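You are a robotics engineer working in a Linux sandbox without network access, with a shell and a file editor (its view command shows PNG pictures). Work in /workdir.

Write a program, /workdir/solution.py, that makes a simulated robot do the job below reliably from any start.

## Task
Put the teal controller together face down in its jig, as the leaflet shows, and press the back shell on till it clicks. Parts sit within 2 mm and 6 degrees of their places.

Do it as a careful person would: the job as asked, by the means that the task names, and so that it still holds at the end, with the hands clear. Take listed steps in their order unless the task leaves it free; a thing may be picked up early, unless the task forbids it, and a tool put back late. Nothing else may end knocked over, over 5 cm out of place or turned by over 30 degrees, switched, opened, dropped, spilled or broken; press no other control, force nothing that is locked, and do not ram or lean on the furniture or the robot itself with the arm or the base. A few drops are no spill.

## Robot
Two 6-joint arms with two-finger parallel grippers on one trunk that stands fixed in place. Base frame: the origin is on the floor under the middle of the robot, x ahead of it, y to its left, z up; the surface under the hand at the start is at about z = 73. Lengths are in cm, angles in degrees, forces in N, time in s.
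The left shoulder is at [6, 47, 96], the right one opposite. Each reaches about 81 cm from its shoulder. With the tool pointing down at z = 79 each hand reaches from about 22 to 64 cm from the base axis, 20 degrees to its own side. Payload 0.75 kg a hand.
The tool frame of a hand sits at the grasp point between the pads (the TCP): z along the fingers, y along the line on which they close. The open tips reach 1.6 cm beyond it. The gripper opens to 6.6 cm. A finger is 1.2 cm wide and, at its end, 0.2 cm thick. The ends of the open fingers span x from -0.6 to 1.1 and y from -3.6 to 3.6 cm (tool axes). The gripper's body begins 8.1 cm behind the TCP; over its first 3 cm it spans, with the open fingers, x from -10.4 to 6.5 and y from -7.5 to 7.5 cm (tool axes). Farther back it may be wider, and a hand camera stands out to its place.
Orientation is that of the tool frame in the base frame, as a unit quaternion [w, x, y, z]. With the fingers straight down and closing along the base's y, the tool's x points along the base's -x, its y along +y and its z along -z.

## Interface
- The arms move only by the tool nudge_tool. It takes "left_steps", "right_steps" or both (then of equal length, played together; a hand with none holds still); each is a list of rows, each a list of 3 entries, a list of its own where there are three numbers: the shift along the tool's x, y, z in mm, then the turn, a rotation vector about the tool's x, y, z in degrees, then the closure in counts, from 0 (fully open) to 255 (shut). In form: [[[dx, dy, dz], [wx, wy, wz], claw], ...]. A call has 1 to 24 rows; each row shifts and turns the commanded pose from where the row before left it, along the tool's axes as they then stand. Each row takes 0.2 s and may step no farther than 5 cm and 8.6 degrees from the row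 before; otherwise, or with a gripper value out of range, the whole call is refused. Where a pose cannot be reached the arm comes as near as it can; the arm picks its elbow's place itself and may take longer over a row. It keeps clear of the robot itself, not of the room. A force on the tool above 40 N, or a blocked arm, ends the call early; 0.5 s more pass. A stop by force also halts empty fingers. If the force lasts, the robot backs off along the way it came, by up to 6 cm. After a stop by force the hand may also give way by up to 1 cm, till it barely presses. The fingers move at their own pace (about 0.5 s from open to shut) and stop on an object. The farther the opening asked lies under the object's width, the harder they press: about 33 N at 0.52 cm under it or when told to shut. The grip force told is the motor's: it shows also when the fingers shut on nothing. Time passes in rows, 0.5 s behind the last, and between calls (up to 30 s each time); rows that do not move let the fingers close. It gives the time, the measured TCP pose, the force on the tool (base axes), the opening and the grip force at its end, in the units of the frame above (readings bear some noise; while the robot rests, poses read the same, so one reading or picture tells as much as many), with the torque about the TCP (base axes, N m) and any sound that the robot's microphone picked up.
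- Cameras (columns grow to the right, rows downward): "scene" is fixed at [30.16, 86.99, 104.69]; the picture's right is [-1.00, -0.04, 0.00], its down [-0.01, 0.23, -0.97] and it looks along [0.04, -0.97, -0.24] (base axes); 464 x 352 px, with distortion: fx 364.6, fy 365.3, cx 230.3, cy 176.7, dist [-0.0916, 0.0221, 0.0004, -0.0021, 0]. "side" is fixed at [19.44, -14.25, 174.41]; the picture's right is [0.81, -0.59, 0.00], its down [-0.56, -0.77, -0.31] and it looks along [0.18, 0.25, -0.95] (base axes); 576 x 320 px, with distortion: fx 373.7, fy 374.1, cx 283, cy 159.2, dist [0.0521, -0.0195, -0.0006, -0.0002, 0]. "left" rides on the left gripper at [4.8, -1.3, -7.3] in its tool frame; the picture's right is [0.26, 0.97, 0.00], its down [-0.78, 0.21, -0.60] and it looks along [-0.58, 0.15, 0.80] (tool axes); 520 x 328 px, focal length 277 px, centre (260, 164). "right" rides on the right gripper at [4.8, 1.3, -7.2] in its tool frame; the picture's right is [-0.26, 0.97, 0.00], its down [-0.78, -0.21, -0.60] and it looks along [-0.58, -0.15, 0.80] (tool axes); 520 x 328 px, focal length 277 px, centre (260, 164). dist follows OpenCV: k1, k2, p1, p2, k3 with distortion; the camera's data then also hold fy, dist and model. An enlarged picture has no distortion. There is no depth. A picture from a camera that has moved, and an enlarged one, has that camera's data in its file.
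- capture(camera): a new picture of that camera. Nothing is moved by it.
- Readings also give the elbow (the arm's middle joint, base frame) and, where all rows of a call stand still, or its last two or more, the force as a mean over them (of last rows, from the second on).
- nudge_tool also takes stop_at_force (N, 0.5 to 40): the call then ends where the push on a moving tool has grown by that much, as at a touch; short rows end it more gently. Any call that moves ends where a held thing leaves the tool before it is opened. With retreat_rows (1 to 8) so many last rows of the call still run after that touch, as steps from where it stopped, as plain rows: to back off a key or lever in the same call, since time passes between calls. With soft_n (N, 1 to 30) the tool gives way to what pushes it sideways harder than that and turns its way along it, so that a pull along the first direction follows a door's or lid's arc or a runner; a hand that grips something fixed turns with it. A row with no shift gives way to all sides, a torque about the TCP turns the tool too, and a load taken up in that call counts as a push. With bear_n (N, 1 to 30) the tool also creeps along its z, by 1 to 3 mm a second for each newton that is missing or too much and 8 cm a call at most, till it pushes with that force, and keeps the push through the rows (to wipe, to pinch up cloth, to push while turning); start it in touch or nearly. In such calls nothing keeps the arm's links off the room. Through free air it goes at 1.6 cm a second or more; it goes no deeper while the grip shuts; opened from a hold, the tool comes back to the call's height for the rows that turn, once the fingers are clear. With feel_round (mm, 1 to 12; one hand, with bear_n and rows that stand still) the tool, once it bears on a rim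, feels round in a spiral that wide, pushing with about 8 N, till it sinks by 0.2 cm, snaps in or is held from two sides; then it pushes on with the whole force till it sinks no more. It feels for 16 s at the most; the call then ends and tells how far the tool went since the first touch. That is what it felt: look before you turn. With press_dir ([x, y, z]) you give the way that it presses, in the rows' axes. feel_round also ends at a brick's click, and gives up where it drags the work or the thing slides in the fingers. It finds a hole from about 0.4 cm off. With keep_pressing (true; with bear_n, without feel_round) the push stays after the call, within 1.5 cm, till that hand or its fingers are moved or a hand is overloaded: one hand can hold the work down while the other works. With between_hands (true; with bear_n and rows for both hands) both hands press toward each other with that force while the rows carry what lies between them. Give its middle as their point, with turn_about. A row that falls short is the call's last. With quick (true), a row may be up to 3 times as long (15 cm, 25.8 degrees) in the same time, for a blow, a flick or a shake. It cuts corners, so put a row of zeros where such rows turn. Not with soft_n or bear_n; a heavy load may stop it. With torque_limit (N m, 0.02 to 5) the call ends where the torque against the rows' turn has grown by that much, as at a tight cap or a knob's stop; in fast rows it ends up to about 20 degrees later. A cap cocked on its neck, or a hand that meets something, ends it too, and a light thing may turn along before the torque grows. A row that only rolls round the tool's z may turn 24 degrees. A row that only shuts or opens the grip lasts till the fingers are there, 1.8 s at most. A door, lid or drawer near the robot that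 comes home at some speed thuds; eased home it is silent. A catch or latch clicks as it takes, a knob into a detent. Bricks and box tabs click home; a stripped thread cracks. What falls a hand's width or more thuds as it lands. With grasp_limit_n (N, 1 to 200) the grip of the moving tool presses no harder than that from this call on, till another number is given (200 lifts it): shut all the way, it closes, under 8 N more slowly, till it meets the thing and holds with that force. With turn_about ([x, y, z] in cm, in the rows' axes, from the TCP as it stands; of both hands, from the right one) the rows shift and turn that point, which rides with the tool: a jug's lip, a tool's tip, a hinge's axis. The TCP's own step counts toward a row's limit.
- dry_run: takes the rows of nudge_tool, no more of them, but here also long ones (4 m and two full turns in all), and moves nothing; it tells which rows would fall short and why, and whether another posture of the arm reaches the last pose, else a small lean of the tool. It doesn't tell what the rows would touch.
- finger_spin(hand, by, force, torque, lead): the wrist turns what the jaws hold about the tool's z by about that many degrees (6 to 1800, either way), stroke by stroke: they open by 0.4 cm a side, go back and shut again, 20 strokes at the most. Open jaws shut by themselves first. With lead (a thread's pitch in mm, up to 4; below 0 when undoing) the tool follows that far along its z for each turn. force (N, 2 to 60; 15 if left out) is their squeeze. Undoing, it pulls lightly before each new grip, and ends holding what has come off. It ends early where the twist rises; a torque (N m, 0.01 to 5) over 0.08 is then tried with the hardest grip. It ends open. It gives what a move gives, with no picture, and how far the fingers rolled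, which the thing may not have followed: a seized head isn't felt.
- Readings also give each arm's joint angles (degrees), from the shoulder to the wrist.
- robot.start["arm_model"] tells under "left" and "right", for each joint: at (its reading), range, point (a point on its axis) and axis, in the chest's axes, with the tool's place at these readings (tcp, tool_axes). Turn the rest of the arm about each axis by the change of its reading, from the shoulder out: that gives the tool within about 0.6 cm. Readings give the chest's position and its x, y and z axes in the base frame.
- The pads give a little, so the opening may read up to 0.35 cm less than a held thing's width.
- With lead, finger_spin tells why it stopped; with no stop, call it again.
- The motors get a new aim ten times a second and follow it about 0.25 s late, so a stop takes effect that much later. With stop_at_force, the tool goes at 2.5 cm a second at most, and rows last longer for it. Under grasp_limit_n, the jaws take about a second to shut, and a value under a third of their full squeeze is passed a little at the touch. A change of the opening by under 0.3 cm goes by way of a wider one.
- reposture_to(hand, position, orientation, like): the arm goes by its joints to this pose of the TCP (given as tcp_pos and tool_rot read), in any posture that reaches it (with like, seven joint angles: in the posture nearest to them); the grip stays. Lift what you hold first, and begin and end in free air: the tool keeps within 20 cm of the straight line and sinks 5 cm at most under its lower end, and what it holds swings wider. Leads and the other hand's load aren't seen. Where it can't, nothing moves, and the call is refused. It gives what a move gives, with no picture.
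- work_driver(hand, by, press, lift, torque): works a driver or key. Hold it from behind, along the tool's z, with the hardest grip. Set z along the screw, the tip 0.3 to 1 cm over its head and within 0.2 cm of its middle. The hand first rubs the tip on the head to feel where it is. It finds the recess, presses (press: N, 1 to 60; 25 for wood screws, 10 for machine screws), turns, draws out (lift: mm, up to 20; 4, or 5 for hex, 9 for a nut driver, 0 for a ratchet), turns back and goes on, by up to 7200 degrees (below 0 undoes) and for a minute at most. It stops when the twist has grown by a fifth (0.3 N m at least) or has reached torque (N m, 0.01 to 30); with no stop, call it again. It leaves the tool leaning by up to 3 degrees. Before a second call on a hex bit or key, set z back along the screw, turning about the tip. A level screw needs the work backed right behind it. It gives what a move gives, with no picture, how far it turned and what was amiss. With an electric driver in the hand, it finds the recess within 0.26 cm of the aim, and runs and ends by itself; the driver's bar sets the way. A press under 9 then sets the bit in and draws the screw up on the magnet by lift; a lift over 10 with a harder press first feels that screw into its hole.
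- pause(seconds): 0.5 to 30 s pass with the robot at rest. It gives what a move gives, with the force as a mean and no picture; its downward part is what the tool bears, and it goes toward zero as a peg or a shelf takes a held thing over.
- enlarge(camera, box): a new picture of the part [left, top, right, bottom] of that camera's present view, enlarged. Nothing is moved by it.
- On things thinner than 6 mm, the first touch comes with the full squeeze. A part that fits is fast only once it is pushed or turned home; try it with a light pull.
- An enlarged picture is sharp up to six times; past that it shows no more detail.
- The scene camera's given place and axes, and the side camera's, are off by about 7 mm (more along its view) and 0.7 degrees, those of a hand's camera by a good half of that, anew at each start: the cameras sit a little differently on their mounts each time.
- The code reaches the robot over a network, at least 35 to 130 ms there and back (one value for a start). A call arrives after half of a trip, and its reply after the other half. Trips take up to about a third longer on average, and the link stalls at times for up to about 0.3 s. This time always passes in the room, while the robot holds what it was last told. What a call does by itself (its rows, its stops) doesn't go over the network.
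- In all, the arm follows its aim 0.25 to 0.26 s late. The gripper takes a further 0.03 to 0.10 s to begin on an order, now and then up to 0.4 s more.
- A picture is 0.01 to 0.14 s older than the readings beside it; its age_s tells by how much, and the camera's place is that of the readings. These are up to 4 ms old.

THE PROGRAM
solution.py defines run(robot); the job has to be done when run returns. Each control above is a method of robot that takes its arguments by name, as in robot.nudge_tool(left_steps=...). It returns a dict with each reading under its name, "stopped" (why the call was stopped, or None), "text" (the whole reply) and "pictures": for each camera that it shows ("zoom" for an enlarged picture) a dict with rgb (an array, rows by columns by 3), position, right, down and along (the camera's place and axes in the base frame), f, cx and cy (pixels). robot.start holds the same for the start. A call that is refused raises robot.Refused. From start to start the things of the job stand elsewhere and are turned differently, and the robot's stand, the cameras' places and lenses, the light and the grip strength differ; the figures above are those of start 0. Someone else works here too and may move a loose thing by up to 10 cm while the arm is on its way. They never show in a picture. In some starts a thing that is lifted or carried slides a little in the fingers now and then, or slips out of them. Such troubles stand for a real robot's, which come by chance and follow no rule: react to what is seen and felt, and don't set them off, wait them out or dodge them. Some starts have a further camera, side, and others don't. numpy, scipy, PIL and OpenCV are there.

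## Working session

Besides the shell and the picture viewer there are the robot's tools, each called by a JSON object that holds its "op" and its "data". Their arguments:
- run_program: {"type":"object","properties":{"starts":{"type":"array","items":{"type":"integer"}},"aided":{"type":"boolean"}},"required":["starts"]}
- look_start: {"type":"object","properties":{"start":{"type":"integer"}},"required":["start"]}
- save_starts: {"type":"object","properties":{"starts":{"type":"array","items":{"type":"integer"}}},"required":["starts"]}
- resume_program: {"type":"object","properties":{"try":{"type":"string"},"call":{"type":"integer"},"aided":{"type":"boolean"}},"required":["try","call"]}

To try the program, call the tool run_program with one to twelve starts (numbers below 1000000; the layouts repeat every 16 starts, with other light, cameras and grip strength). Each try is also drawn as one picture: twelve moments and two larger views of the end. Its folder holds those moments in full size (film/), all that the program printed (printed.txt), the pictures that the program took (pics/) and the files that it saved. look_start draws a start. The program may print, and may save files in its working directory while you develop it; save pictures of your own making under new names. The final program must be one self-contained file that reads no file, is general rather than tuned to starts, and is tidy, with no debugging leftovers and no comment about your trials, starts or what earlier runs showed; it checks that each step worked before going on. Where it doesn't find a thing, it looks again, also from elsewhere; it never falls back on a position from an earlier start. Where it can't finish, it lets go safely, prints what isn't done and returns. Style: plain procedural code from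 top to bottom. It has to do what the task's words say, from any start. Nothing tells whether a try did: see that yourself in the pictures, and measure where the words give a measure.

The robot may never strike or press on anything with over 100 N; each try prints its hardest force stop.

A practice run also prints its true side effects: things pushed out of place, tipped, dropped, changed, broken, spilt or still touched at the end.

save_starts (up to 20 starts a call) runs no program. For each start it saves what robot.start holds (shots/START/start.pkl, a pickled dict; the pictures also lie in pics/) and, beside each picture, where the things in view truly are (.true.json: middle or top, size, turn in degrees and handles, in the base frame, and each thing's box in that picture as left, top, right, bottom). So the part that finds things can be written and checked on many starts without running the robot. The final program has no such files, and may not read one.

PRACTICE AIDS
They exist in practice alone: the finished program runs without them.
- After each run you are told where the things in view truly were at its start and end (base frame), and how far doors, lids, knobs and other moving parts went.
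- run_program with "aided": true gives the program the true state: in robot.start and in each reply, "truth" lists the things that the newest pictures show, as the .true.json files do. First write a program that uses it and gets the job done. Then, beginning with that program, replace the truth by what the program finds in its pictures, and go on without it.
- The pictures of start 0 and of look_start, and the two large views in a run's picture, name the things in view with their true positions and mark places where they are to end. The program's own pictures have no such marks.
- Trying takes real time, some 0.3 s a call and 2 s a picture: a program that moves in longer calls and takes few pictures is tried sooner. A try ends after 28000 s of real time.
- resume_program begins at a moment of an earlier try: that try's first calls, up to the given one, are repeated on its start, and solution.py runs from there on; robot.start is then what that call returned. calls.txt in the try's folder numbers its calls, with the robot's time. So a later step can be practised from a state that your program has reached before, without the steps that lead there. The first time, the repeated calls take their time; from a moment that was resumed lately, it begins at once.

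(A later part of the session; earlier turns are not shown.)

```bash
cd /workdir && cat src/g_run.py src/e_find.py
```

```text
# ---------------------------------------------------------------- the job

def recover(robot):
    """Gets the hands into free air after a mishap."""
    for hand, arm in ARM.items():
        if arm["troubled"]:
            arm["troubled"] = False
            ease(robot, hand)
            lift(robot, hand, 2.5)


def fetch(robot, name):
    """Takes a loose part a step toward its seat."""
    awkward = least_cost(name, raised(goal_of(name), SEAT[name][4]), fitting(name), obstacles(name)) > 10
    handier = handier_place() if (awkward or name == "front") and ROOM["slides"] < 6 else None
    if handier is not None and slide_jig(robot, handier):
        return
    cost, hand, grip, start, stop = plan_move(name)
    log("PLAN", name, "%.1f" % cost, hand, grip and "lean %.0f" % (np.arcsin(grip["pose"][2, 0]) / RAD), grip and grip["width"], stop if stop is None else stop[:2, 3])
    if np.isinf(cost):
        if not shove(robot, name, cost):        # it may lie otherwise than it seemed to
            STATUS[name] = "laid" if distance_to_seat(name) < .3 else "lost"
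        return
    taking = least_cost(name, start, GRIPS[name], obstacles(name))
    if taking > 16 and distance_to_seat(name) > 3 and shove(robot, name, taking - 5):
        return
    grip["cost"] += .5      # so that another try, if one is needed, goes a little otherwise
    if pick(robot, hand, name, grip, start) and stop is not None:
        put_down(robot, hand)


def busy_hand():
    return next((hand for hand in HANDS if ARM[hand]["load"]), None)


def bring_out(robot, name):
    """Moves a part to a free place now if the filled jig would hem it in."""
    for _ in range(4):
        with suppress(Mishap):
            recover(robot)
            if busy_hand():
                put_down(robot, busy_hand())
            elif STATUS[name] == "loose" and hemmed_in(name):
                cost, hand, grip, start, _ = plan_stop(name, on_ground(name, PLACE[name]), obstacles(name), GRIPS[name])
                log("PLAN", name, "OUT %.1f" % cost, hand)
                if np.isfinite(cost) and pick(robot, hand, name, grip, start):
                    put_down(robot, hand)
            else:
                return


def next_step(robot, name):
    """Does what the part's present state calls for. Returns False where a thing can't be found."""
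    recover(robot)
    if norm((PLACE["jig"] - ROOM["left at"])[:2, 3]) > 2:       # someone else has moved it
        ROOM["home"] = PLACE["jig"]
    ROOM["left at"], hand = PLACE["jig"], busy_hand()
    if hand:
        if ARM[hand]["load"] != name or not insert(robot, hand, name):
            put_down(robot, hand)
    elif STATUS["jig"] == "lost":
        return search(robot, "jig")
    elif STATUS[name] == "lost":
        return search(robot, name)
    elif STATUS[name] == "laid":
        check_seat(robot, name)
    else:
        fetch(robot, name)
    return True


def fit_part(robot, name):
    """Gets one part into its seat. Returns whether it sits there."""
    misses = 0
    for _ in range(40):
        if STATUS[name] == "fitted" or misses == 2:
            break
        with suppress(Mishap):
            misses += not next_step(robot, name)
    return STATUS[name] == "fitted"


def press_home(robot):
    """Presses the back shell down: in the middle, and at its ends if it hasn't clicked yet. Returns whether it has."""
    for x in (0, 4, -4):
        with suppress(Mishap):
            recover(robot)
            press(robot, apply(goal_of("back"), [x, 0, 1.7]), 20)
        if CLICKS:
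            return True
    return False


def return_jig(robot):
    """Slides the jig part of the way back if the work has taken it far from where it stood."""
    for _ in range(2):
        away = twist(inv(ROOM["home"]) @ PLACE["jig"])
        log("AWAY", away)
        if norm(away[:2]) > 3.0 or abs(away[5]) > 25:
            with suppress(Mishap):
                recover(robot)
                slide_jig(robot, ROOM["home"] @ flat(*away[:2] * .6, 0, away[5] * .8))


def get_ready(robot):
    """Surveys the table, afresh if that fails. Returns whether the jig was found."""
    for _ in range(3):
        with suppress(Mishap):
            recover(robot)
            if survey(robot):
                return True
    return False


def assemble(robot):
    """Does the job. Returns whether it is done."""
    if not get_ready(robot):
        return False
    checkpoint("surveyed")
    for name in list(SEAT)[1:]:
        bring_out(robot, name)
    for name in SEAT:
        if not fit_part(robot, name):
            return False
        checkpoint("done " + name)
    for _ in range(5):
        if press_home(robot):
            return_jig(robot)
            return True
        take_off_jig("back", "loose")
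        if not fit_part(robot, "back"):
            break
    return False


def clear_hands(robot):
    """Puts down whatever is still held and takes both hands away."""
    for _ in range(3):
        with suppress(Mishap, robot.Refused):
            recover(robot)
            for hand in HANDS:
                if ARM[hand]["load"]:
                    put_down(robot, hand)
                park(robot, hand)
            return


def run(robot):
    set_up_arms(robot)
    try:
        done = assemble(robot)
    except Exception as error:
        log("CRASH", traceback.format_exc())
        print("The work was cut short:", repr(error))
        done = False
    clear_hands(robot)
    if done:
        print("The controller is put together and its back shell has clicked home.")
    else:
        missing = ", ".join(part for part in SEAT if part not in FITTED)
        print("Not done: the back shell hasn't clicked home." + (" Parts that aren't in: " + missing if missing else ""))

# ---------------------------------------------------------------- finding things

STATIONS = ((28, 8, 19), (31, 32, 16), (34, 21, 10), (41, 33, 4), (39, 8, 5), (45, 8, -10), (50, 30, -12))
FIELD = np.array([48, 0, 74.5])
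LEAFLET_WIDTH = 42


def corners(name, T, margin=0):
    a, b, height = MODEL[name]["size"]
    return apply(T, np.r_[at(box(0, 0, a + margin, b + margin), 0), at(box(0, 0, a + margin, b + margin), height)])


def centre(name, T):
    return apply(T, [0, 0, MODEL[name]["size"][2] / 2])


def turned(name, T, by=180, step=None):
    """The pose T turned about the upright through the thing's middle, by up to so many degrees either way."""
    m, c = MODEL[name], centre(name, T)
    by = min(by, (m["period"] if tilt_of(T) % 170 < 10 else 360) / 2)
    angles = np.linspace(-by, by, 2 * int(np.ceil(by / (step or min(15, 30 / m["size"][0])))) + 1)
    return [pose(c, (0, 0, a)) @ pose(-c) @ T for a in angles]


def silhouette(view, T, solids):
    mask = np.zeros((HEIGHT, WIDTH), np.uint8)
    for shape, bottom, top in solids:
        u = pixels(view, apply(T, np.r_[at(shape, bottom), at(shape, top)])) - .5
        cv2.fillConvexPoly(mask, cv2.convexHull(np.round(u * 8).astype(np.int32)), 1, shift=3)
    return mask > 0


def align_cross(view, T):
    """The key's pose T in the camera's frame, turned till its cross covers what is dark under its disc."""
    poses = [T @ flat(0, 0, 0, angle) for angle in np.arange(-45, 45, 2.5)]
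    masks = np.array([silhouette(view, G, [(box(0, 0, 1.2, .4), 0, 1.05), (box(0, 0, .4, 1.2), 0, 1.05)]) for G in poses])
    zone = masks.any(0) & ~masks.all(0) & ~silhouette(view, T, [(circle(0, 0, 1.5), 1.05, 1.2)]) & (view["free"] > 0)
    if zone.sum() < 300:
        return T
    light, masks = np.log(view["image"].max(2)[zone] + 12), masks[:, zone]
    return poses[(masks @ (light - light.mean()) / (masks.std(1) + 1e-3)).argmin()]


def recognise(view, name, hypotheses, reach, covers=()):
    """Looks for the thing in a view. hypotheses: (guessed poses, slack of the fit, handicap).

    Returns what was found, the best first: dicts of quality, pose and the details of the fit.
    """
    m, cam = MODEL[name], camera(view)
    cell = .16 if m["size"][0] > 3 or reach > 4 else .08
    enough = .25 if name == "jig" and reach < 2 else .45        # of its edges in sight
    middle = apply(hypotheses[0][0][0], [0, 0, m["face"]])
    top, found = top_view([view], middle, [reach + norm(m["size"]) + 1.5] * 2, cell), []
    for guesses, slack, handicap in hypotheses:
        starts = [T for _, T in scan(top, m, guesses, (reach, reach), keep=1 if handicap else 3)]
        for guess in starts + [guesses[len(guesses) // 2]] * (not handicap):
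            T = fit(view, m, inv(cam) @ guess, slack, cell * 1.5, covers)[0]
            if name == "key" and tilt_of(guess) < 45 and slack[5] > 5:
                T = align_cross(view, T)
            T, seen, share, information = fit(view, m, T, slack, .06, covers)
            paint = paint_match(view, m, T, covers)
            skin = apply(cam @ T, m["skin"][::7])
            sunk = (min(ROOM["ground"][cells_of(skin)].min(), MAT_TOP) - skin[:, 2].min()) * (name != "jig")
            quality = seen + .15 * np.clip(paint, 0, .6) - handicap - max(enough - share, 0) - .2 * max(sunk - .3, 0)
            found.append(dict(quality=quality, pose=cam @ T, seen=seen, paint=paint, share=share, information=information))
    return sorted(found, key=lambda f: -f["quality"])


def glance(robot, hand, name, hypotheses, reach, least=.72, points=None):
    """Takes a close picture of where the thing is thought to be. Returns what was found there, or None."""
    guesses = hypotheses[0][0]
    view = snap(robot, hand, corners(name, guesses[len(guesses) // 2], reach * .7) if points is None else points)
    if ARM[hand]["load"] not in (None, name):
        hide_load(view)
    covers = [] if name in ("jig", ARM[hand]["load"]) else [("jig", inv(camera(view)) @ PLACE["jig"])]
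    found = recognise(view, name, hypotheses, reach, covers)
    if not found or found[0]["quality"] < least:
        return None
    best = dict(found[0], view=view)
    if name in RINGS:       # glare and shadow may take a button's colour away, but they give it no other
        plain = all(paint_match(view, MODEL[other], inv(camera(view)) @ best["pose"]) < .3 for other in RINGS if other not in (name, "white"))
        suits = plain if name == "white" else best["paint"] > 0 or plain and best["seen"] > .78 and STATUS[name] != "lost"
    else:
        suits = best["paint"] > 0 or best["seen"] > .78
    return best if suits or name == ARM[hand]["load"] else None


def stations(robot, hand):
    """Takes the hand over its half of the table, halting at each station."""
    make_room(robot, hand)
    s = 1 if hand == "left" else -1
    for x, y, lean in STATIONS:
        travel(robot, hand, flat(x, s * y, 98, -s * 15) @ DOWN @ pose(v=(0, lean, 0)), claw=0)
        yield snap(robot, hand)


def fit_mount(hand, views):
    """Finds how the camera sits from the fingers, which alone stay dark in all views."""
    view = dict(views[0], image=np.max([v["image"] for v in views], 0), free=np.ones((HEIGHT, WIDTH), np.uint8))
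    m, slack = fingers_model(np.median([v["opening"] for v in views])), [.5, .5, .5, .5, .5, .5]
    fits = [fit(view, m, pose(shift) @ inv(nominal_mount(hand)), slack, .2)
            for shift in itertools.product((-.6, -.2, .2, .6), (-.6, -.2, .2, .6), (-.4, .4))]
    T, _, _, information = max(fits, key=lambda f: f[1])
    note_sighting(view, None, T, information)


def find_mat(views):
    """Lays the ground from the views and balances their colours on the mat's grey."""
    top = top_view(views, FIELD - [0, 0, 1.2], (38, 66), .4)
    mat = scan(top, MAT, [flat(FIELD[0], 0, MAT_TOP, yaw) for yaw in np.arange(-100, -79, 1.5)], (14, 24))[0][1]
    xs = np.arange(-45, 45, .5)
    j, i = ((apply(mat, [[x, y, 0] for x in xs for y in (19, 20, 21)])[:, :2] - top["corner"]) / top["cell"]).astype(int).T
    wood = top["maps"][8 + COLOURS.index("wood")]
    wood = wood[np.clip(i, 0, wood.shape[0] - 1), np.clip(j, 0, wood.shape[1] - 1)].reshape(-1, 3).mean(1)
    width = int(LEAFLET_WIDTH / .5)
    first = np.convolve(wood, np.ones(width), "valid").argmin()
    lay_ground(mat, (xs[first] - 2, xs[first + width - 1] + 2))
    P = apply(mat, [[x, y, 0] for x in range(-32, 33, 2) for y in range(-12, 13, 2)])
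    for hand in {view["hand"] for view in views}:
        greys = []
        for view in [v for v in views if v["hand"] == hand]:
            C = apply(inv(camera(view)), P)
            j, i = pixels(view, C[in_sight(view, C, ())]).astype(int).T
            greys += list(view["image"][i, j] + 1)
        tint = np.median(greys / np.mean(greys, 1, keepdims=True), 0)
        ARM[hand]["balance"] = (1 / tint).astype(np.float32)


def sight_jig(robot, hand, count=6):
    """Looks at the jig from postures that differ as much as they can, calibrating after each."""
    make_room(robot, hand)
    visited, slack = [], [2, 2, 2, 4, 4, 5]
    for _ in range(count + 3):
        tools, q, cost = viewpoints(hand, centre("jig", PLACE["jig"]), (24, 30, 40, 50), (5, 20, 35, 50))
        far = norm(tools[:, :3, 3] - PLACE["jig"][:3, 3], axis=1)
        cost = cost + far / 5 + abs((tools[:, :3, 0] @ PLACE["jig"][:3, 0])) * 2 + np.maximum(40 - q[:, 4], 0) / 3
        if visited:
            cost -= np.min([norm((q - v) * [2, 1, 1, 1, 1.5, .4], axis=1) for v in visited], 0) / 12
        else:
            cost += norm(q - ARM[hand]["q"], axis=1) / 40
        travel(robot, hand, tools[cost.argmin()])
        visited.append(ARM[hand]["q"])
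        known = sum(s[0] == hand and s[2] is not None for s in SIGHTINGS)
        found = None
        for reach, spin in ((2.5, 8), (12, 90))[known < 1:]:
            found = found or glance(robot, hand, "jig", [(turned("jig", PLACE["jig"], spin), slack, 0)], reach, least=.62)
        if found:
            note_landmark("jig", found)
            calibrate(3)
            PLACE["jig"] = SPOTS[SIGHTINGS[-1][2]][0]
            if known + 1 >= count:
                return True
    return False


def note_landmark(name, found):
    """Notes a sighting; the thing gets a new spot if it isn't where it was seen before."""
    view, T = found["view"], found["pose"]
    known = sum(s[0] == view["hand"] and s[2] is not None for s in SIGHTINGS)
    earlier = [k for k, spot in enumerate(SPOTS) if spot[2] == name]
    if earlier:
        T = nearest_twin(name, T, SPOTS[earlier[-1]][0])
    if not earlier or norm((T - SPOTS[earlier[-1]][0])[:2, 3]) > max(1.5, 10 / (1 + known)):
        SPOTS.append([T, MAT_TOP + .9 * (name in ("sheet", "board")), name])
        earlier = [len(SPOTS) - 1]
    change = adjoint(inv(found["pose"]) @ T)
    note_sighting(view, earlier[-1], inv(camera(view)) @ T, change.T @ found["information"] @ change)


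def survey(robot):
    """Calibrates both arms and finds where everything lies."""
    lay_ground(flat(43, 0, MAT_TOP, -90))
    ROOM["margin"] = 7
    views = []
    for hand in HANDS:
        views += stations(robot, hand)
        fit_mount(hand, views[-len(STATIONS):])
    calibrate()
    find_mat(views)
    guesses = turned("jig", flat(*FIELD[:2], MAT_TOP, -90), step=5)
    PLACE["jig"] = max((f for hand in HANDS for f in scan(top_view([v for v in views if v["hand"] == hand], FIELD, (32, 50), .3),
                                                          MODEL["jig"], guesses, (20, 38))), key=lambda f: f[0])[1]
    if not all([sight_jig(robot, hand) for hand in HANDS[::-1]]):
        return False
    find_mat(views)
    middle = np.r_[ROOM["mat"][:2, 3], FIELD[2]]
    top, taken = top_view(views, middle, (29, 49), .2), []
    for name, m in MODEL.items():
        guess = flat(*middle[:2], MAT_TOP + .9 * (name in ("sheet", "board")), -90)
        found = scan(top, m, turned(name, guess), (18.5, 38.5), taken)
        taken += [(name, T) for _, T in found]
        PLACE.setdefault(name, found[0][1] if found else guess)
        STATUS[name] = "loose" if found else "lost"
    PLACE["jig"] = min(twins("jig", PLACE["jig"]), key=lambda T: T[1, 0])
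    ROOM.update({"margin": 1.2, "home": PLACE["jig"], "left at": PLACE["jig"], "slides": 0})
    return True


def levelled(name, T):
    x, y, z = apply(T, [0, 0, MODEL[name]["face"]])
    return flat(x, y, z - MODEL[name]["face"], yaw_of(T))


def ways_to_lie(name, T):
    """Hypotheses for a thing that may lie anyhow with its middle about where it is in T."""
    c, own = centre(name, T), pose((0, 0, -MODEL[name]["size"][2] / 2))
    ways = [(turned(name, pose(c) @ own), [.5, .5, .8, 3, 3, 10], 0)]
    yaws, spin = (0, 90, 180, 270), 45
    if name in RINGS:
        tips = [(0, tilt, 0) for tilt in (25, 50, 82, 180)]
    elif is_small(name):
        tips = [(25, 0, 0), (0, 25, 0)] + ([(17, 17, 0), (180, 0, 0)] if name == "key" else [(-25, 0, 0), (0, -25, 0)])
        tips += [(90, 0, 0)] * (name == "motor")
    else:
        tips, spin = [(0, 0, 0), (18, 0, 0), (-18, 0, 0), (0, 8, 0), (0, -8, 0)], 15
        yaws = yaw_of(T) + np.arange(0, MODEL[name]["period"], 180)
    for tip, yaw in itertools.product(tips, yaws):
        ways.append((turned(name, flat(*c, yaw) @ pose(v=tip) @ own, spin), [.5, .5, .8, 15, 15, 15], .03))
    return ways


def examine(robot, hand, name, T, reach=1.5, least=.7):
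    """Looks closely for a loose thing near the pose T and notes how it lies. Returns whether it is there."""
    slack = [.5, .5, .5, 2, 2, 8] if tilt_of(T) < 5 else [.5, .5, .5, 10, 10, 10]
    found = glance(robot, hand, name, [(turned(name, T, 45 if name == "key" else 12), slack, 0)], reach)
    if not found or found["quality"] < .84 and name != "jig":
        found = glance(robot, hand, name, ways_to_lie(name, found["pose"] if found else T), reach, .7) or found
    if found and found["quality"] > least:
        T = levelled(name, found["pose"]) if is_small(name) and tilt_of(found["pose"]) < 7 else found["pose"]
        PLACE[name], STATUS[name] = nearest_twin(name, T, PLACE[name]), "loose"
        return True
    return False


def look_aslant(robot, hand, point, avoid=()):
    """Takes the hand to where the point shows from close by and from the side, away from the eyes in avoid."""
    tools, q, cost = viewpoints(hand, point, (20, 24, 30), (35, 45), .15)
    eyes = (tools @ mount(hand))[:, :3, 3]
    cost = cost + norm(eyes - point, axis=1) / 4 + norm(q - ARM[hand]["q"], axis=1) / 20
    for eye in avoid:
        cost = cost + np.maximum(14 - norm(eyes - eye, axis=1), 0)
    travel(robot, hand, tools[cost.argmin()], claw=0)


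def look_from_afar(robot, hand, point, avoid=()):
    """Takes the hand to where the point and its surroundings show, away from the eyes in avoid. Returns the view."""
    make_room(robot, hand)
    tools, q, cost = viewpoints(hand, point, (26, 34, 44), (5, 20, 35, 50))
    eyes = (tools @ mount(hand))[:, :3, 3]
    cost = cost + norm(eyes - point, axis=1) / 6 + norm((eyes - point)[:, :2], axis=1) / 8 + norm(q - ARM[hand]["q"], axis=1) / 40
    for eye in avoid:
        cost = cost + np.maximum(16 - norm(eyes - eye, axis=1), 0)
    travel(robot, hand, tools[cost.argmin()], claw=0)
    return snap(robot, hand)


def free_hand_for(point):
    return min(HANDS, key=lambda hand: norm(point - SHOULDER[hand]) + 999 * bool(ARM[hand]["load"]))


def grounded(name, T, eye):
    """The pose T, slid along the line of sight till the thing rests on what is under it."""
    heights = obstacles(name)[0]
    for _ in range(3):
        skin, ray = apply(T, MODEL[name]["skin"]), centre(name, T) - eye
        T = pose(ray * (np.median(heights[cells_of(skin)]) - skin[:, 2].min()) / ray[2]) @ T
    return T


def search(robot, name):
    """Looks for a thing that isn't where it was: from two sides nearby, then over the whole table."""
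    m, eyes = MODEL[name], []
    STATUS[name] = "lost"
    for attempt in range(3):
        middle, reach = np.r_[PLACE[name][:2, 3], MAT_TOP + m["face"]], np.array([13, 13])
        hand = free_hand_for(middle)
        if attempt < 2:
            views = [look_from_afar(robot, hand, middle, eyes)]
            eyes.append(camera(views[0])[:3, 3])
        else:
            views = [view for hand in HANDS if not ARM[hand]["load"] for view in stations(robot, hand)]
            middle[:2], reach = ROOM["mat"][:2, 3], np.array([22, 44])
        top = top_view(views, middle, reach + 10, .16 if attempt < 2 else .2)
        taken = [(other, T) for other, T in PLACE.items() if STATUS[other] != "lost" and is_small(name) and is_small(other)]
        for _, T in scan(top, m, turned(name, flat(*middle[:2], MAT_TOP)), reach, taken, 3):
            T = grounded(name, T, top["eye"])
            log("candidate", name, T[:3, 3])
            if attempt == 2:
                hand = free_hand_for(T[:3, 3])
                look_from_afar(robot, hand, T[:3, 3])
            if examine(robot, hand, name, T, least=.82 - .05 * attempt):
                return True
    return False
```

```bash
cd /workdir && cat src/d_plan.py
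```

```text
# ---------------------------------------------------------------- planning

FITTED = {"jig": np.eye(4)}     # pose on the jig of each part that is in; the jig's model takes them up
ROOM = {}       # the mat's pose, the height map of all that stands fixed, the margin kept from it and the jig's moves
ORIGIN, GRID, SPAN = np.array([0., -75]), 10, (1500, 1000)
DOWN = pose(v=(0, 180, 0))
HOVER = 3.5
PINCH, TIP = (.33, 0, 1.35), (.35, 0, 1.6)      # points between the fingers, in the tool's frame


def grips(width, level, lowest, depth, squeeze, azimuths=(0, 180), spots=((0, 0),), leans=range(-20, 46, 5), best=15, extra=0, fits=True):
    """Tool poses in a thing's frame that pinch it at the height level, leaning about the closing line.

    depth: how far up the finger it is pinched; lowest: the fingertips stay above that; best: the favoured lean;
    extra: added to their cost; fits: the thing can be put into its seat with them, not only carried.
    """
    found = []
    for azimuth, (x, y), lean in itertools.product(azimuths, spots, leans):
        up = depth if abs(lean) > 50 else min(depth, (level - lowest - .5 * abs(np.sin(lean * RAD))) / np.cos(lean * RAD))
        T = flat(x, y, level, azimuth) @ DOWN @ pose(v=(0, lean, 0)) @ pose((.07 * up - .35, 0, up - 1.6))
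        cost = ((lean - best) / (20 if lean > best else 16)) ** 2 + .3 * (abs(x) + abs(y) > 0) + extra
        found.append(dict(pose=T, width=width, squeeze=squeeze, cost=cost, fits=fits))
    return found


def button_grips():
    return (grips(1.4, 1.125, .3, .25, 25, (0,), leans=range(-50, 51, 5), best=10)
            + grips(1.4, 1.125, 0, .25, 25, (0,), leans=range(60, 121, 10), best=80, fits=False)
            + grips(1.4, 1.125, 0, .25, 25, (0,), leans=range(-120, -59, 10), best=-80, fits=False)
            + grips(1.1, .35, 0, .25, 25, (0,), leans=(135, 140, 145, 215, 220, 225), best=180, fits=False))


STEEP, ANY = (-45, -35, -25, 50, 55, 60), range(-60, 61, 10)
GRIPS = {"jig": grips(1.38, 1.45, .8, .4, 30, (90, 270), itertools.product((-4.1, 4.1), (-3.65, 3.65)))
         + grips(1.38, 1.45, .8, .4, 30, spots=((-7.75, 0), (7.75, 0))),
         "front": grips(5.8, .65, .2, .25, 20, spots=((0, 0), (-2, 0), (2, 0))),
         "back": grips(5.8, .55, .15, .25, 20, (0,), ((0, 0), (-2, 0), (2, 0))),
         "sheet": grips(4.4, .08, -.22, .26, 14, spots=((0, 0), (-1.2, 0), (1.2, 0))) + grips(4.4, .08, .03, .3, 14, extra=8),
         "board": grips(4.8, .08, -.2, .24, 20, spots=((0, 0), (-1.2, 0), (1.2, 0))) + grips(4.8, .08, .03, .24, 20, extra=8)
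         + grips(4.1, .4, .18, .2, 25, (90, 270), [(-4, 0)], extra=3) + grips(3.08, .4, .18, .2, 25, (90, 270), [(4.2, 0)], extra=3),
         "battery": grips(2.6, .45, .17, .2, 12) + grips(3.6, .65, .45, .2, 12, (90, 270), extra=6)
         + grips(2.6, .55, .17, .2, 12, leans=STEEP, fits=False) + grips(3.6, .55, .17, .2, 12, (90, 270), leans=ANY, fits=False),
         "motor": grips(1.4, .55, .2, .2, 14) + grips(2.6, .8, .5, .2, 14, (90, 270), extra=6)
         + grips(1.4, .65, .2, .2, 14, leans=STEEP, fits=False) + grips(2.6, .55, .2, .2, 14, (90, 270), leans=ANY, fits=False),
         "key": grips(2.9, 1.125, .3, .28, 25, range(0, 90, 15), leans=range(-30, 6, 5), best=-3)
         + grips(2.9, 1.125, .3, .28, 25, range(0, 90, 15), leans=range(10, 51, 10), best=0, fits=False),
         **{colour: button_grips() for colour in RINGS}}

# part: (what it goes into, its pose there, and the heights above that at which it enters, is surely in and is let go)
SEAT = {"front": ("jig", flat(0, 0, 1.07), .8, .5, .1), "key": ("front", flat(4, 0, -.35), 1.05, .7, .55),
        **{colour: ("front", flat(x, y, -.35), 1.05, .65, .52) for colour, (x, y) in RINGS.items()},
        "sheet": ("front", flat(0, 0, .85), 1.05, .77, .66), "board": ("front", flat(0, 0, 1.2), .7, .42, .42),
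        "battery": ("board", flat(-4, 0, .16), .4, .15, .08), "motor": ("board", flat(4.2, 0, .16), .4, .15, .08),
        "back": ("front", flat(0, 0, 1.1), .4, .2, .2)}


def cells_of(P):
    j, i = np.moveaxis(((P[..., :2] - ORIGIN) * GRID).astype(int), -1, 0)
    return np.clip(i, 0, SPAN[0] - 1), np.clip(j, 0, SPAN[1] - 1)


def lay_ground(mat, leaflet=(-60, 60)):
    """The table, the mat, the robot's platform and, as a slope behind the mat between two of its x, the leaflet."""
    X, Y = np.meshgrid(*[ORIGIN[k] + np.arange(SPAN[1 - k]) / GRID for k in (0, 1)])
    x, y, _ = np.moveaxis(apply(inv(mat), np.dstack([X, Y, X])), -1, 0)
    slope = np.clip((y - 16.5) * 1.45, 0, 27) * ((x > leaflet[0]) & (x < leaflet[1]) | (y > 22))
    ground = np.where((abs(x) < 36) & (abs(y) < 16), MAT_TOP, TABLE_TOP + slope)
    ROOM.update(mat=mat, ground=np.where(X < 17, 88, ground).astype(np.float32))


def obstacles(without=None, also=()):
    """Height maps of all but one thing, widened by 0.1, 0.4 and 1.5 cm. also: (name, pose) of things to come."""
    H = ROOM["ground"].copy()
    for name, T in (*PLACE.items(), *also):
        if name not in (without, ARM["left"]["load"], ARM["right"]["load"]) and STATUS.get(name) != "lost":
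            P = apply(T, MODEL[name]["skin"])
            np.maximum.at(H, cells_of(P), P[:, 2].astype(np.float32))
    return [cv2.dilate(H, np.ones((n, n))) for n in (3, 9, 31)]


BODY = np.array([[x, y, z] for x, z in ((6.5, -6.5), (6.5, -9), (2, -5.5), (-2, -5.5), (-4, -8.1), (-7, -9.5), (-10.4, -10.8), (-10.4, -14))
                 for y in np.linspace(-7.5, 7.5, 7)] + list(itertools.product((-4, 4), (-4, 4), (-14, -18, -22))))


def clearance(tools, points, heights, margins=0):
    """Least height of the tool's points over a height map, for each tool pose."""
    P = points @ np.swapaxes(tools[..., :3, :3], -1, -2) + tools[..., None, :3, 3]
    return (P[..., 2] - heights[cells_of(P)] - margins).min(-1)


def finger_clearance(tools, openings, heights):
    """The same for the fingers, less a margin that grows from their tips up, where no camera guides them."""
    points = np.vstack([finger_points(min(opening, FULL_OPEN)) for opening in openings])
    return clearance(tools, points, heights, np.maximum(-.35 * points[:, 2], 0))


def strain(hand, tools):
    """How awkward the tool poses are for the arm; infinite where it can't take them."""
    q = joints_for(hand, tools)
    margin = np.minimum(q - LOW, HIGH - q)
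    cost = (np.maximum(50 - q[..., 2], 0) / 11) ** 2 + (np.maximum(q[..., 2] - 125, 0) / 10) ** 2
    cost += (np.maximum(15 - margin, 0) ** 2 / 100 + np.maximum(6 - margin, 0) ** 2 / 2).sum(-1)
    return np.where((margin > 0).all(-1), cost, np.inf)


def twins(name, T):
    """The poses in which the thing looks the same as in T."""
    return T[..., None, :, :] @ np.array([flat(0, 0, 0, a) for a in range(0, 360, MODEL[name]["period"] or 15)])


def nearest_twin(name, T, like):
    return min(twins(name, T), key=lambda twin: norm(turn_of(like[:3, :3].T @ twin[:3, :3])))


def cramp(tools, width, maps):
    """How awkward the room makes the tool poses for fingers that hold this width; infinite where they don't fit."""
    tight, loose = (finger_clearance(tools, (width, width + .6), heights) for heights in maps[:2])
    clear = (tight > 0) & (clearance(tools, BODY, maps[2]) > .5)
    return (tools[:, 2, 1] / .15) ** 2 + np.where(clear, np.clip(-3 * loose, 0, 1.5), np.inf)


def grip_costs(hand, name, T, choices, maps=None):
    """Cost of having the thing at the pose(s) T in each of the grips, for each of its twins."""
    tools = twins(name, T)[..., None, :, :] @ np.array([g["pose"] for g in choices])
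    cost = strain(hand, tools) + strain(hand, raised(tools, HOVER + 1)) / 4
    if maps is not None:
        for width in {g["width"] for g in choices}:
            which = np.isfinite(cost) & [g["width"] == width for g in choices]
            cost[which] += cramp(tools[which], width, maps)
    return cost


def fitting(name):
    return [g for g in GRIPS[name] if g["fits"]]


def least_cost(name, T, choices, maps=None):
    """Cost of the best way of having the thing in a hand at the pose(s) T."""
    own = [g["cost"] for g in choices]
    return np.min([(grip_costs(hand, name, T, choices, maps) + own).min((-2, -1)) for hand in HANDS], 0)


def best_move(name, start, goal, maps, choices, hands=HANDS):
    """The cheapest way of taking the thing from start to goal in one hand: (cost, hand, grip, start's twin)."""
    moves = []
    for hand in hands:
        take, give = (grip_costs(hand, name, T, choices, maps) for T in (start, goal))
        cost = take + give.min(0) + [g["cost"] for g in choices]
        twin, k = np.unravel_index(cost.argmin(), cost.shape)
        moves.append((cost[twin, k], hand, choices[k], twins(name, start)[twin]))
    return min(moves, key=lambda move: move[0])


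def free_mat(name, poses, maps, gap):
    """Which of the level poses leave the thing on the bare mat, with a gap all round."""
    free = cv2.distanceTransform((abs(maps[0] - MAT_TOP) < .05).astype(np.uint8), cv2.DIST_L2, 5) / GRID
    a, b, _ = MODEL[name]["size"]
    spine = at(np.linspace([b - a, 0], [a - b, 0], 5), 0)
    return clearance(poses * [[1], [1], [0], [1]], spine, -free) > b + gap


def resting_places(name, maps, lying):
    """Poses in which the thing could be put down on a free part of the mat, upright or on its side."""
    yaws = range(0, 360 if lying else MODEL[name]["period"] or 1, 15)
    poses = np.array([ROOM["mat"] @ flat(x, y, 0, yaw) for x in range(-32, 33, 2) for y in range(-14, 15) for yaw in yaws])
    poses = poses[free_mat(name, poses, maps, 1 + lying)]
    poses = np.random.default_rng(0).permutation(poses)[:2500]
    return poses @ pose((0, 0, MODEL[name]["size"][0]), (0, 90, 0)) if lying else poses


def plan_stop(name, start, maps, choices, holder=None, lying=False):
    """The best move from start to a resting place on the way to the seat: (cost, hand, grip, start's twin, place).

    holder: the hand that has the thing already.
    """
    goal, stops = raised(goal_of(name), SEAT[name][4]), resting_places(name, maps, lying)

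    def leg(T, choices):
        least = np.full(len(stops), np.inf)
        for hand in HANDS:
            for grip, cost in zip(choices, grip_costs(hand, name, T, choices, maps).min(0)):
                if np.isfinite(cost):
                    least = np.minimum(least, grip_costs(hand, name, stops, [grip]).min((1, 2)) + cost + grip["cost"])
        return least

    onward = np.minimum(leg(goal, fitting(name)), 25 + least_cost(name, stops, fitting(name)[::7]))
    rough = grip_costs(holder, name, stops, choices).min((1, 2)) if holder else leg(start, choices)
    rough = rough + onward + .01 * norm(stops[:, :2, 3] - start[:2, 3], axis=1)
    plans = [(np.inf, None, None, None, None)]
    for k in np.argsort(rough)[:200]:
        if np.isfinite(rough[k]) and np.isfinite([plan[0] for plan in plans]).sum() < 12:
            first = best_move(name, stops[k] if holder else start, stops[k], maps, choices, [holder] if holder else HANDS)
            second = min(best_move(name, stops[k], goal, maps, fitting(name))[0], 25 + least_cost(name, stops[k], fitting(name), maps))
            plans.append((first[0] + second + (9 if name in ("sheet", "board") else 4), *first[1:], stops[k]))
    best = min(plans, key=lambda plan: plan[0])
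    if np.isinf(best[0]) and name in RINGS and not lying:
        return plan_stop(name, start, maps, choices, holder, True)
    return best


def on_ground(name, T):
    """The pose T, raised if it reaches into the ground."""
    skin = apply(T, MODEL[name]["skin"])
    return raised(T, max(np.median(ROOM["ground"][cells_of(skin)]) - skin[:, 2].min(), 0))


def plan_move(name):
    """The part's next move toward its seat: (cost, hand, grip, the pose it is taken at, a resting place or None)."""
    start, goal, maps = on_ground(name, PLACE[name]), raised(goal_of(name), SEAT[name][4]), obstacles(name)
    if distance_to_seat(name) < 1.5 and not is_small(name):     # the fingers pass the jig there as they did when they let go
        start = raised(start, max(goal[2, 3] + .15 - start[2, 3], 0))
    direct = best_move(name, start, goal, maps, fitting(name)) + (None,)
    return direct if direct[0] <= 6 else min(direct, plan_stop(name, start, maps, GRIPS[name]), key=lambda plan: plan[0])


def seat_in_jig(name):
    """Where the part sits on the jig, or will."""
    return FITTED[name] if name in FITTED else seat_in_jig(SEAT[name][0]) @ SEAT[name][1]


def goal_of(name):
    return PLACE["jig"] @ seat_in_jig(name)


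def distance_to_seat(name):
    return norm((PLACE[name] - goal_of(name))[:2, 3])


def hemmed_in(name):
    """Whether the loose part will be much harder to take once the jig is full."""
    now, later = (least_cost(name, on_ground(name, PLACE[name]), GRIPS[name], obstacles(name, also))
                  for also in ((), [("back", goal_of("back"))]))
    return later > now + 3


def handier_place():
    """A pose near the one that the jig was found in from which its seats are much easier to reach, or None."""
    now, home = (flat(*T[:2, 3], MAT_TOP, yaw_of(T)) for T in (PLACE["jig"], ROOM["home"]))
    poses = np.array([now] + [pose((x, y, 0)) @ home @ flat(0, 0, 0, yaw) for x in range(-3, 4) for y in range(-3, 4)
                              for yaw in range(-18, 19, 6) if np.hypot(x, y) < 3.7])
    cost, maps = np.array([norm(twist(inv(now) @ T) * [1, 1, 0, 0, 0, .2]) / 2 for T in poses]), obstacles()
    for name in SEAT:
        if name not in FITTED:
            choices, seat = fitting(name), raised(seat_in_jig(name), SEAT[name][4])
            own = np.array([g["cost"] + cramp(twins(name, PLACE["jig"] @ seat) @ g["pose"], g["width"], maps) for g in choices]).T
            cost += np.minimum(np.min([(grip_costs(hand, name, poses @ seat, choices) + own).min((1, 2)) for hand in HANDS], 0), 25)
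    gain = (cost[0] - cost) * (clearance(poses, MODEL["jig"]["skin"][::7] * [1, 1, 0], obstacles("jig")[1]) > -.1)
    log("JIG GAIN", gain.max(), twist(inv(now) @ poses[gain.argmax()]), cost[gain.argmax()])
    return poses[gain.argmax()] if gain.max() > 12 else None


def fingertip_poses(point):
    """Tool poses that have the tip of the shut fingers at the point."""
    return np.array([flat(*point, azimuth) @ DOWN @ pose(v=(0, lean, 0)) @ pose(-np.array(TIP))
                     for azimuth in range(0, 360, 15) for lean in range(-30, 46, 5)])


def plan_shove(name):
    """How to push a thing to where it is easier to take: (cost, hand, first and last tool pose, its new pose)."""
    T = on_ground(name, PLACE[name])
    maps, with_it = obstacles(name), obstacles()
    skin, middle, upright = apply(T, MODEL[name]["skin"]), centre(name, T), fingertip_poses((0, 0, 0))
    climb = .8 if 10 < tilt_of(T) < 45 else .2      # a thing that leans on a step can be pushed up it
    plans = [(np.inf, None, None, None, None)]
    for angle, length in itertools.product(range(0, 360, 20), (3, 6, 10)):
        way, side, _ = turn([0, 0, angle]).T
        end = flat(*(middle + way * length)[:2], MAT_TOP, yaw_of(T)) if tilt_of(T) < 45 else pose(way * length) @ T
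        swept = np.array([pose(way * s) for s in np.arange(1, length)])
        if clearance(swept, skin[::5], maps[0]).min() < -climb or not free_mat(name, flat(*end[:3, 3], yaw_of(T)), maps, .8):
            continue
        strip = skin[abs((skin - middle) @ side) < .5]
        rear = strip[strip @ way < (strip @ way).min() + .3]
        edge = np.r_[(middle + way * ((rear - middle) @ way).min())[:2], rear[:, 2].mean() - .1]
        onward = least_cost(name, end, GRIPS[name], maps) + length / 3
        for hand, gap in itertools.product(HANDS, (1, 1.8, 2.6)) if np.isfinite(onward) else ():
            first = pose(edge - way * gap) @ upright
            last = pose(way * (gap + length - .6)) @ first
            cost = onward + gap + strain(hand, first) + strain(hand, raised(first, HOVER)) + strain(hand, last) + 10 * (1 + first[:, 2, 2])
            k = np.flatnonzero(np.isfinite(cost))
            for tools, heights in ((first, with_it), (last, maps), (pose(way * (gap + length) / 2) @ first, maps)):
                k = k[(finger_clearance(tools[k], [0], heights[0]) > 0) & (clearance(tools[k], BODY, heights[2]) > .5)]
            plans += [(cost[i], hand, first[i], last[i], end) for i in k]
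    return min(plans, key=lambda plan: plan[0])


# ---------------------------------------------------------------- moving

def follow(robot, hand, path, pace=3.0, claw=None):
    """Runs along a path of joint readings, each joint commanded ahead by its friction."""
    arm = ARM[hand]
    if not path:
        raise Mishap
    way = np.tanh(np.diff([arm["q"], *path], axis=0) / .1)
    aims = np.array([arm["q"], *path]) + arm["sag"] + np.r_[way[:1], way] * DRAG
    send(robot, hand, aims, pace, claw)
    learn_sag(hand, way[-1].round(), .7)


def line(hand, start, end):
    """Joint readings along the straight way between two tool poses, as far as it can be reached."""
    shift, spin = end[:3, 3] - start[:3, 3], turn_of(end[:3, :3] @ start[:3, :3].T)
    count = int(norm(shift) / 2) + 1
    poses = [pose(start[:3, 3] + shift * k / count, spin * k / count) @ pose(v=turn_of(start[:3, :3])) for k in range(1, count + 1)]
    return [q for q in joints_for(hand, np.array(poses)) if q[2] > LOW[2] - 5]


def lift(robot, hand, height, pace=1.0):
    now = tool_at(hand)
    follow(robot, hand, line(hand, now, raised(now, height)) or [ARM[hand]["q"] - [0, height, 0, 0, 0, 0]], pace)


def hand_points(hand):
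    """Points of the fingers, the gripper's body and what it holds, in the tool's frame."""
    points = [finger_points(FULL_OPEN), finger_points(1.4), BODY]
    if ARM[hand]["load"]:
        points.append(apply(ARM[hand]["held"], MODEL[ARM[hand]["load"]]["skin"][::23]))
    return np.vstack(points)


def travel(robot, hand, target, claw=None):
    """Goes to a tool pose in free air, as low as is safe."""
    if np.isnan(joints_for(hand, target)).any():
        raise Mishap
    now, heights = tool_at(hand), obstacles()[2]
    points, ways = hand_points(hand), []
    for rise in (0, 2, 4, 7, 11, 16):
        ends = np.array([raised(now, rise), raised(target, rise)])
        a, b = joints_for(hand, ends)
        if rise == 0 or a[2] > LOW[2] < b[2]:
            shares = np.linspace(0, 1, int(abs(b - a).max() / 4) + 2)
            plain = a + shares[:, None] * (b - a)
            tools = np.array([tool_at(hand, q) for q in plain])
            tools[:, 2, 3] = np.interp(shares, (0, 1), ends[:, 2, 3])
            level = joints_for(hand, tools)
            middle = np.where((level > LOW).all(1, keepdims=True) & (level < HIGH).all(1, keepdims=True), level, plain)
            room = clearance(np.array([tool_at(hand, q) for q in middle]), points, heights).min()
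            path = line(hand, now, ends[0]) + list(middle[1:]) + line(hand, ends[1], target) if rise else list(middle[1:])
            ways.append((room, path))
            if room > ROOM["margin"]:
                break
    follow(robot, hand, max(ways, key=lambda way: way[0])[1], 3.0, claw)
    resync(hand)


def set_fingers(robot, hand, opening, **options):
    send(robot, hand, [ARM[hand]["aim"]], claw=claw_for(opening), **options)


def park(robot, hand):
    spot = flat(28, 40 if hand == "left" else -40, 100) @ DOWN
    if norm(tool_at(hand)[:3, 3] - spot[:3, 3]) > 5:
        travel(robot, hand, spot)


def make_room(robot, hand):
    park(robot, HANDS[hand == "left"])


def viewpoints(hand, point, distances, slants, high=.28):
    """Tool poses from which the point shows clear of the fingers, with their joint readings and their strain.

    high: how far above the picture's middle it shows.
    """
    sight = mount(hand)[:3, :3] @ [0, -high, np.sqrt(1 - high ** 2)]
    upright = pose(v=np.cross(sight, [0, 0, 1]) / norm(sight[:2]) * np.arccos(sight[2]) / RAD) @ pose(-mount(hand)[:3, 3])
    rolls = np.array([DOWN @ flat(0, 0, 0, roll) @ upright for roll in range(0, 360, 30)])
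    eyes = np.array([flat(*point, azimuth) @ pose(v=(0, slant, 0)) @ pose((0, 0, distance))
                     for azimuth in range(0, 360, 24) for slant in slants for distance in distances])
    tools = (eyes[:, None] @ rolls).reshape(-1, 4, 4)
    tools = tools[(strain(hand, tools) < 3) & (tools[:, 2, 2] < -.7)]
    tools = tools[clearance(tools, hand_points(hand), obstacles()[2]) > ROOM["margin"] + 1.5]
    if not len(tools):
        raise Mishap
    return tools, joints_for(hand, tools), strain(hand, tools)
```

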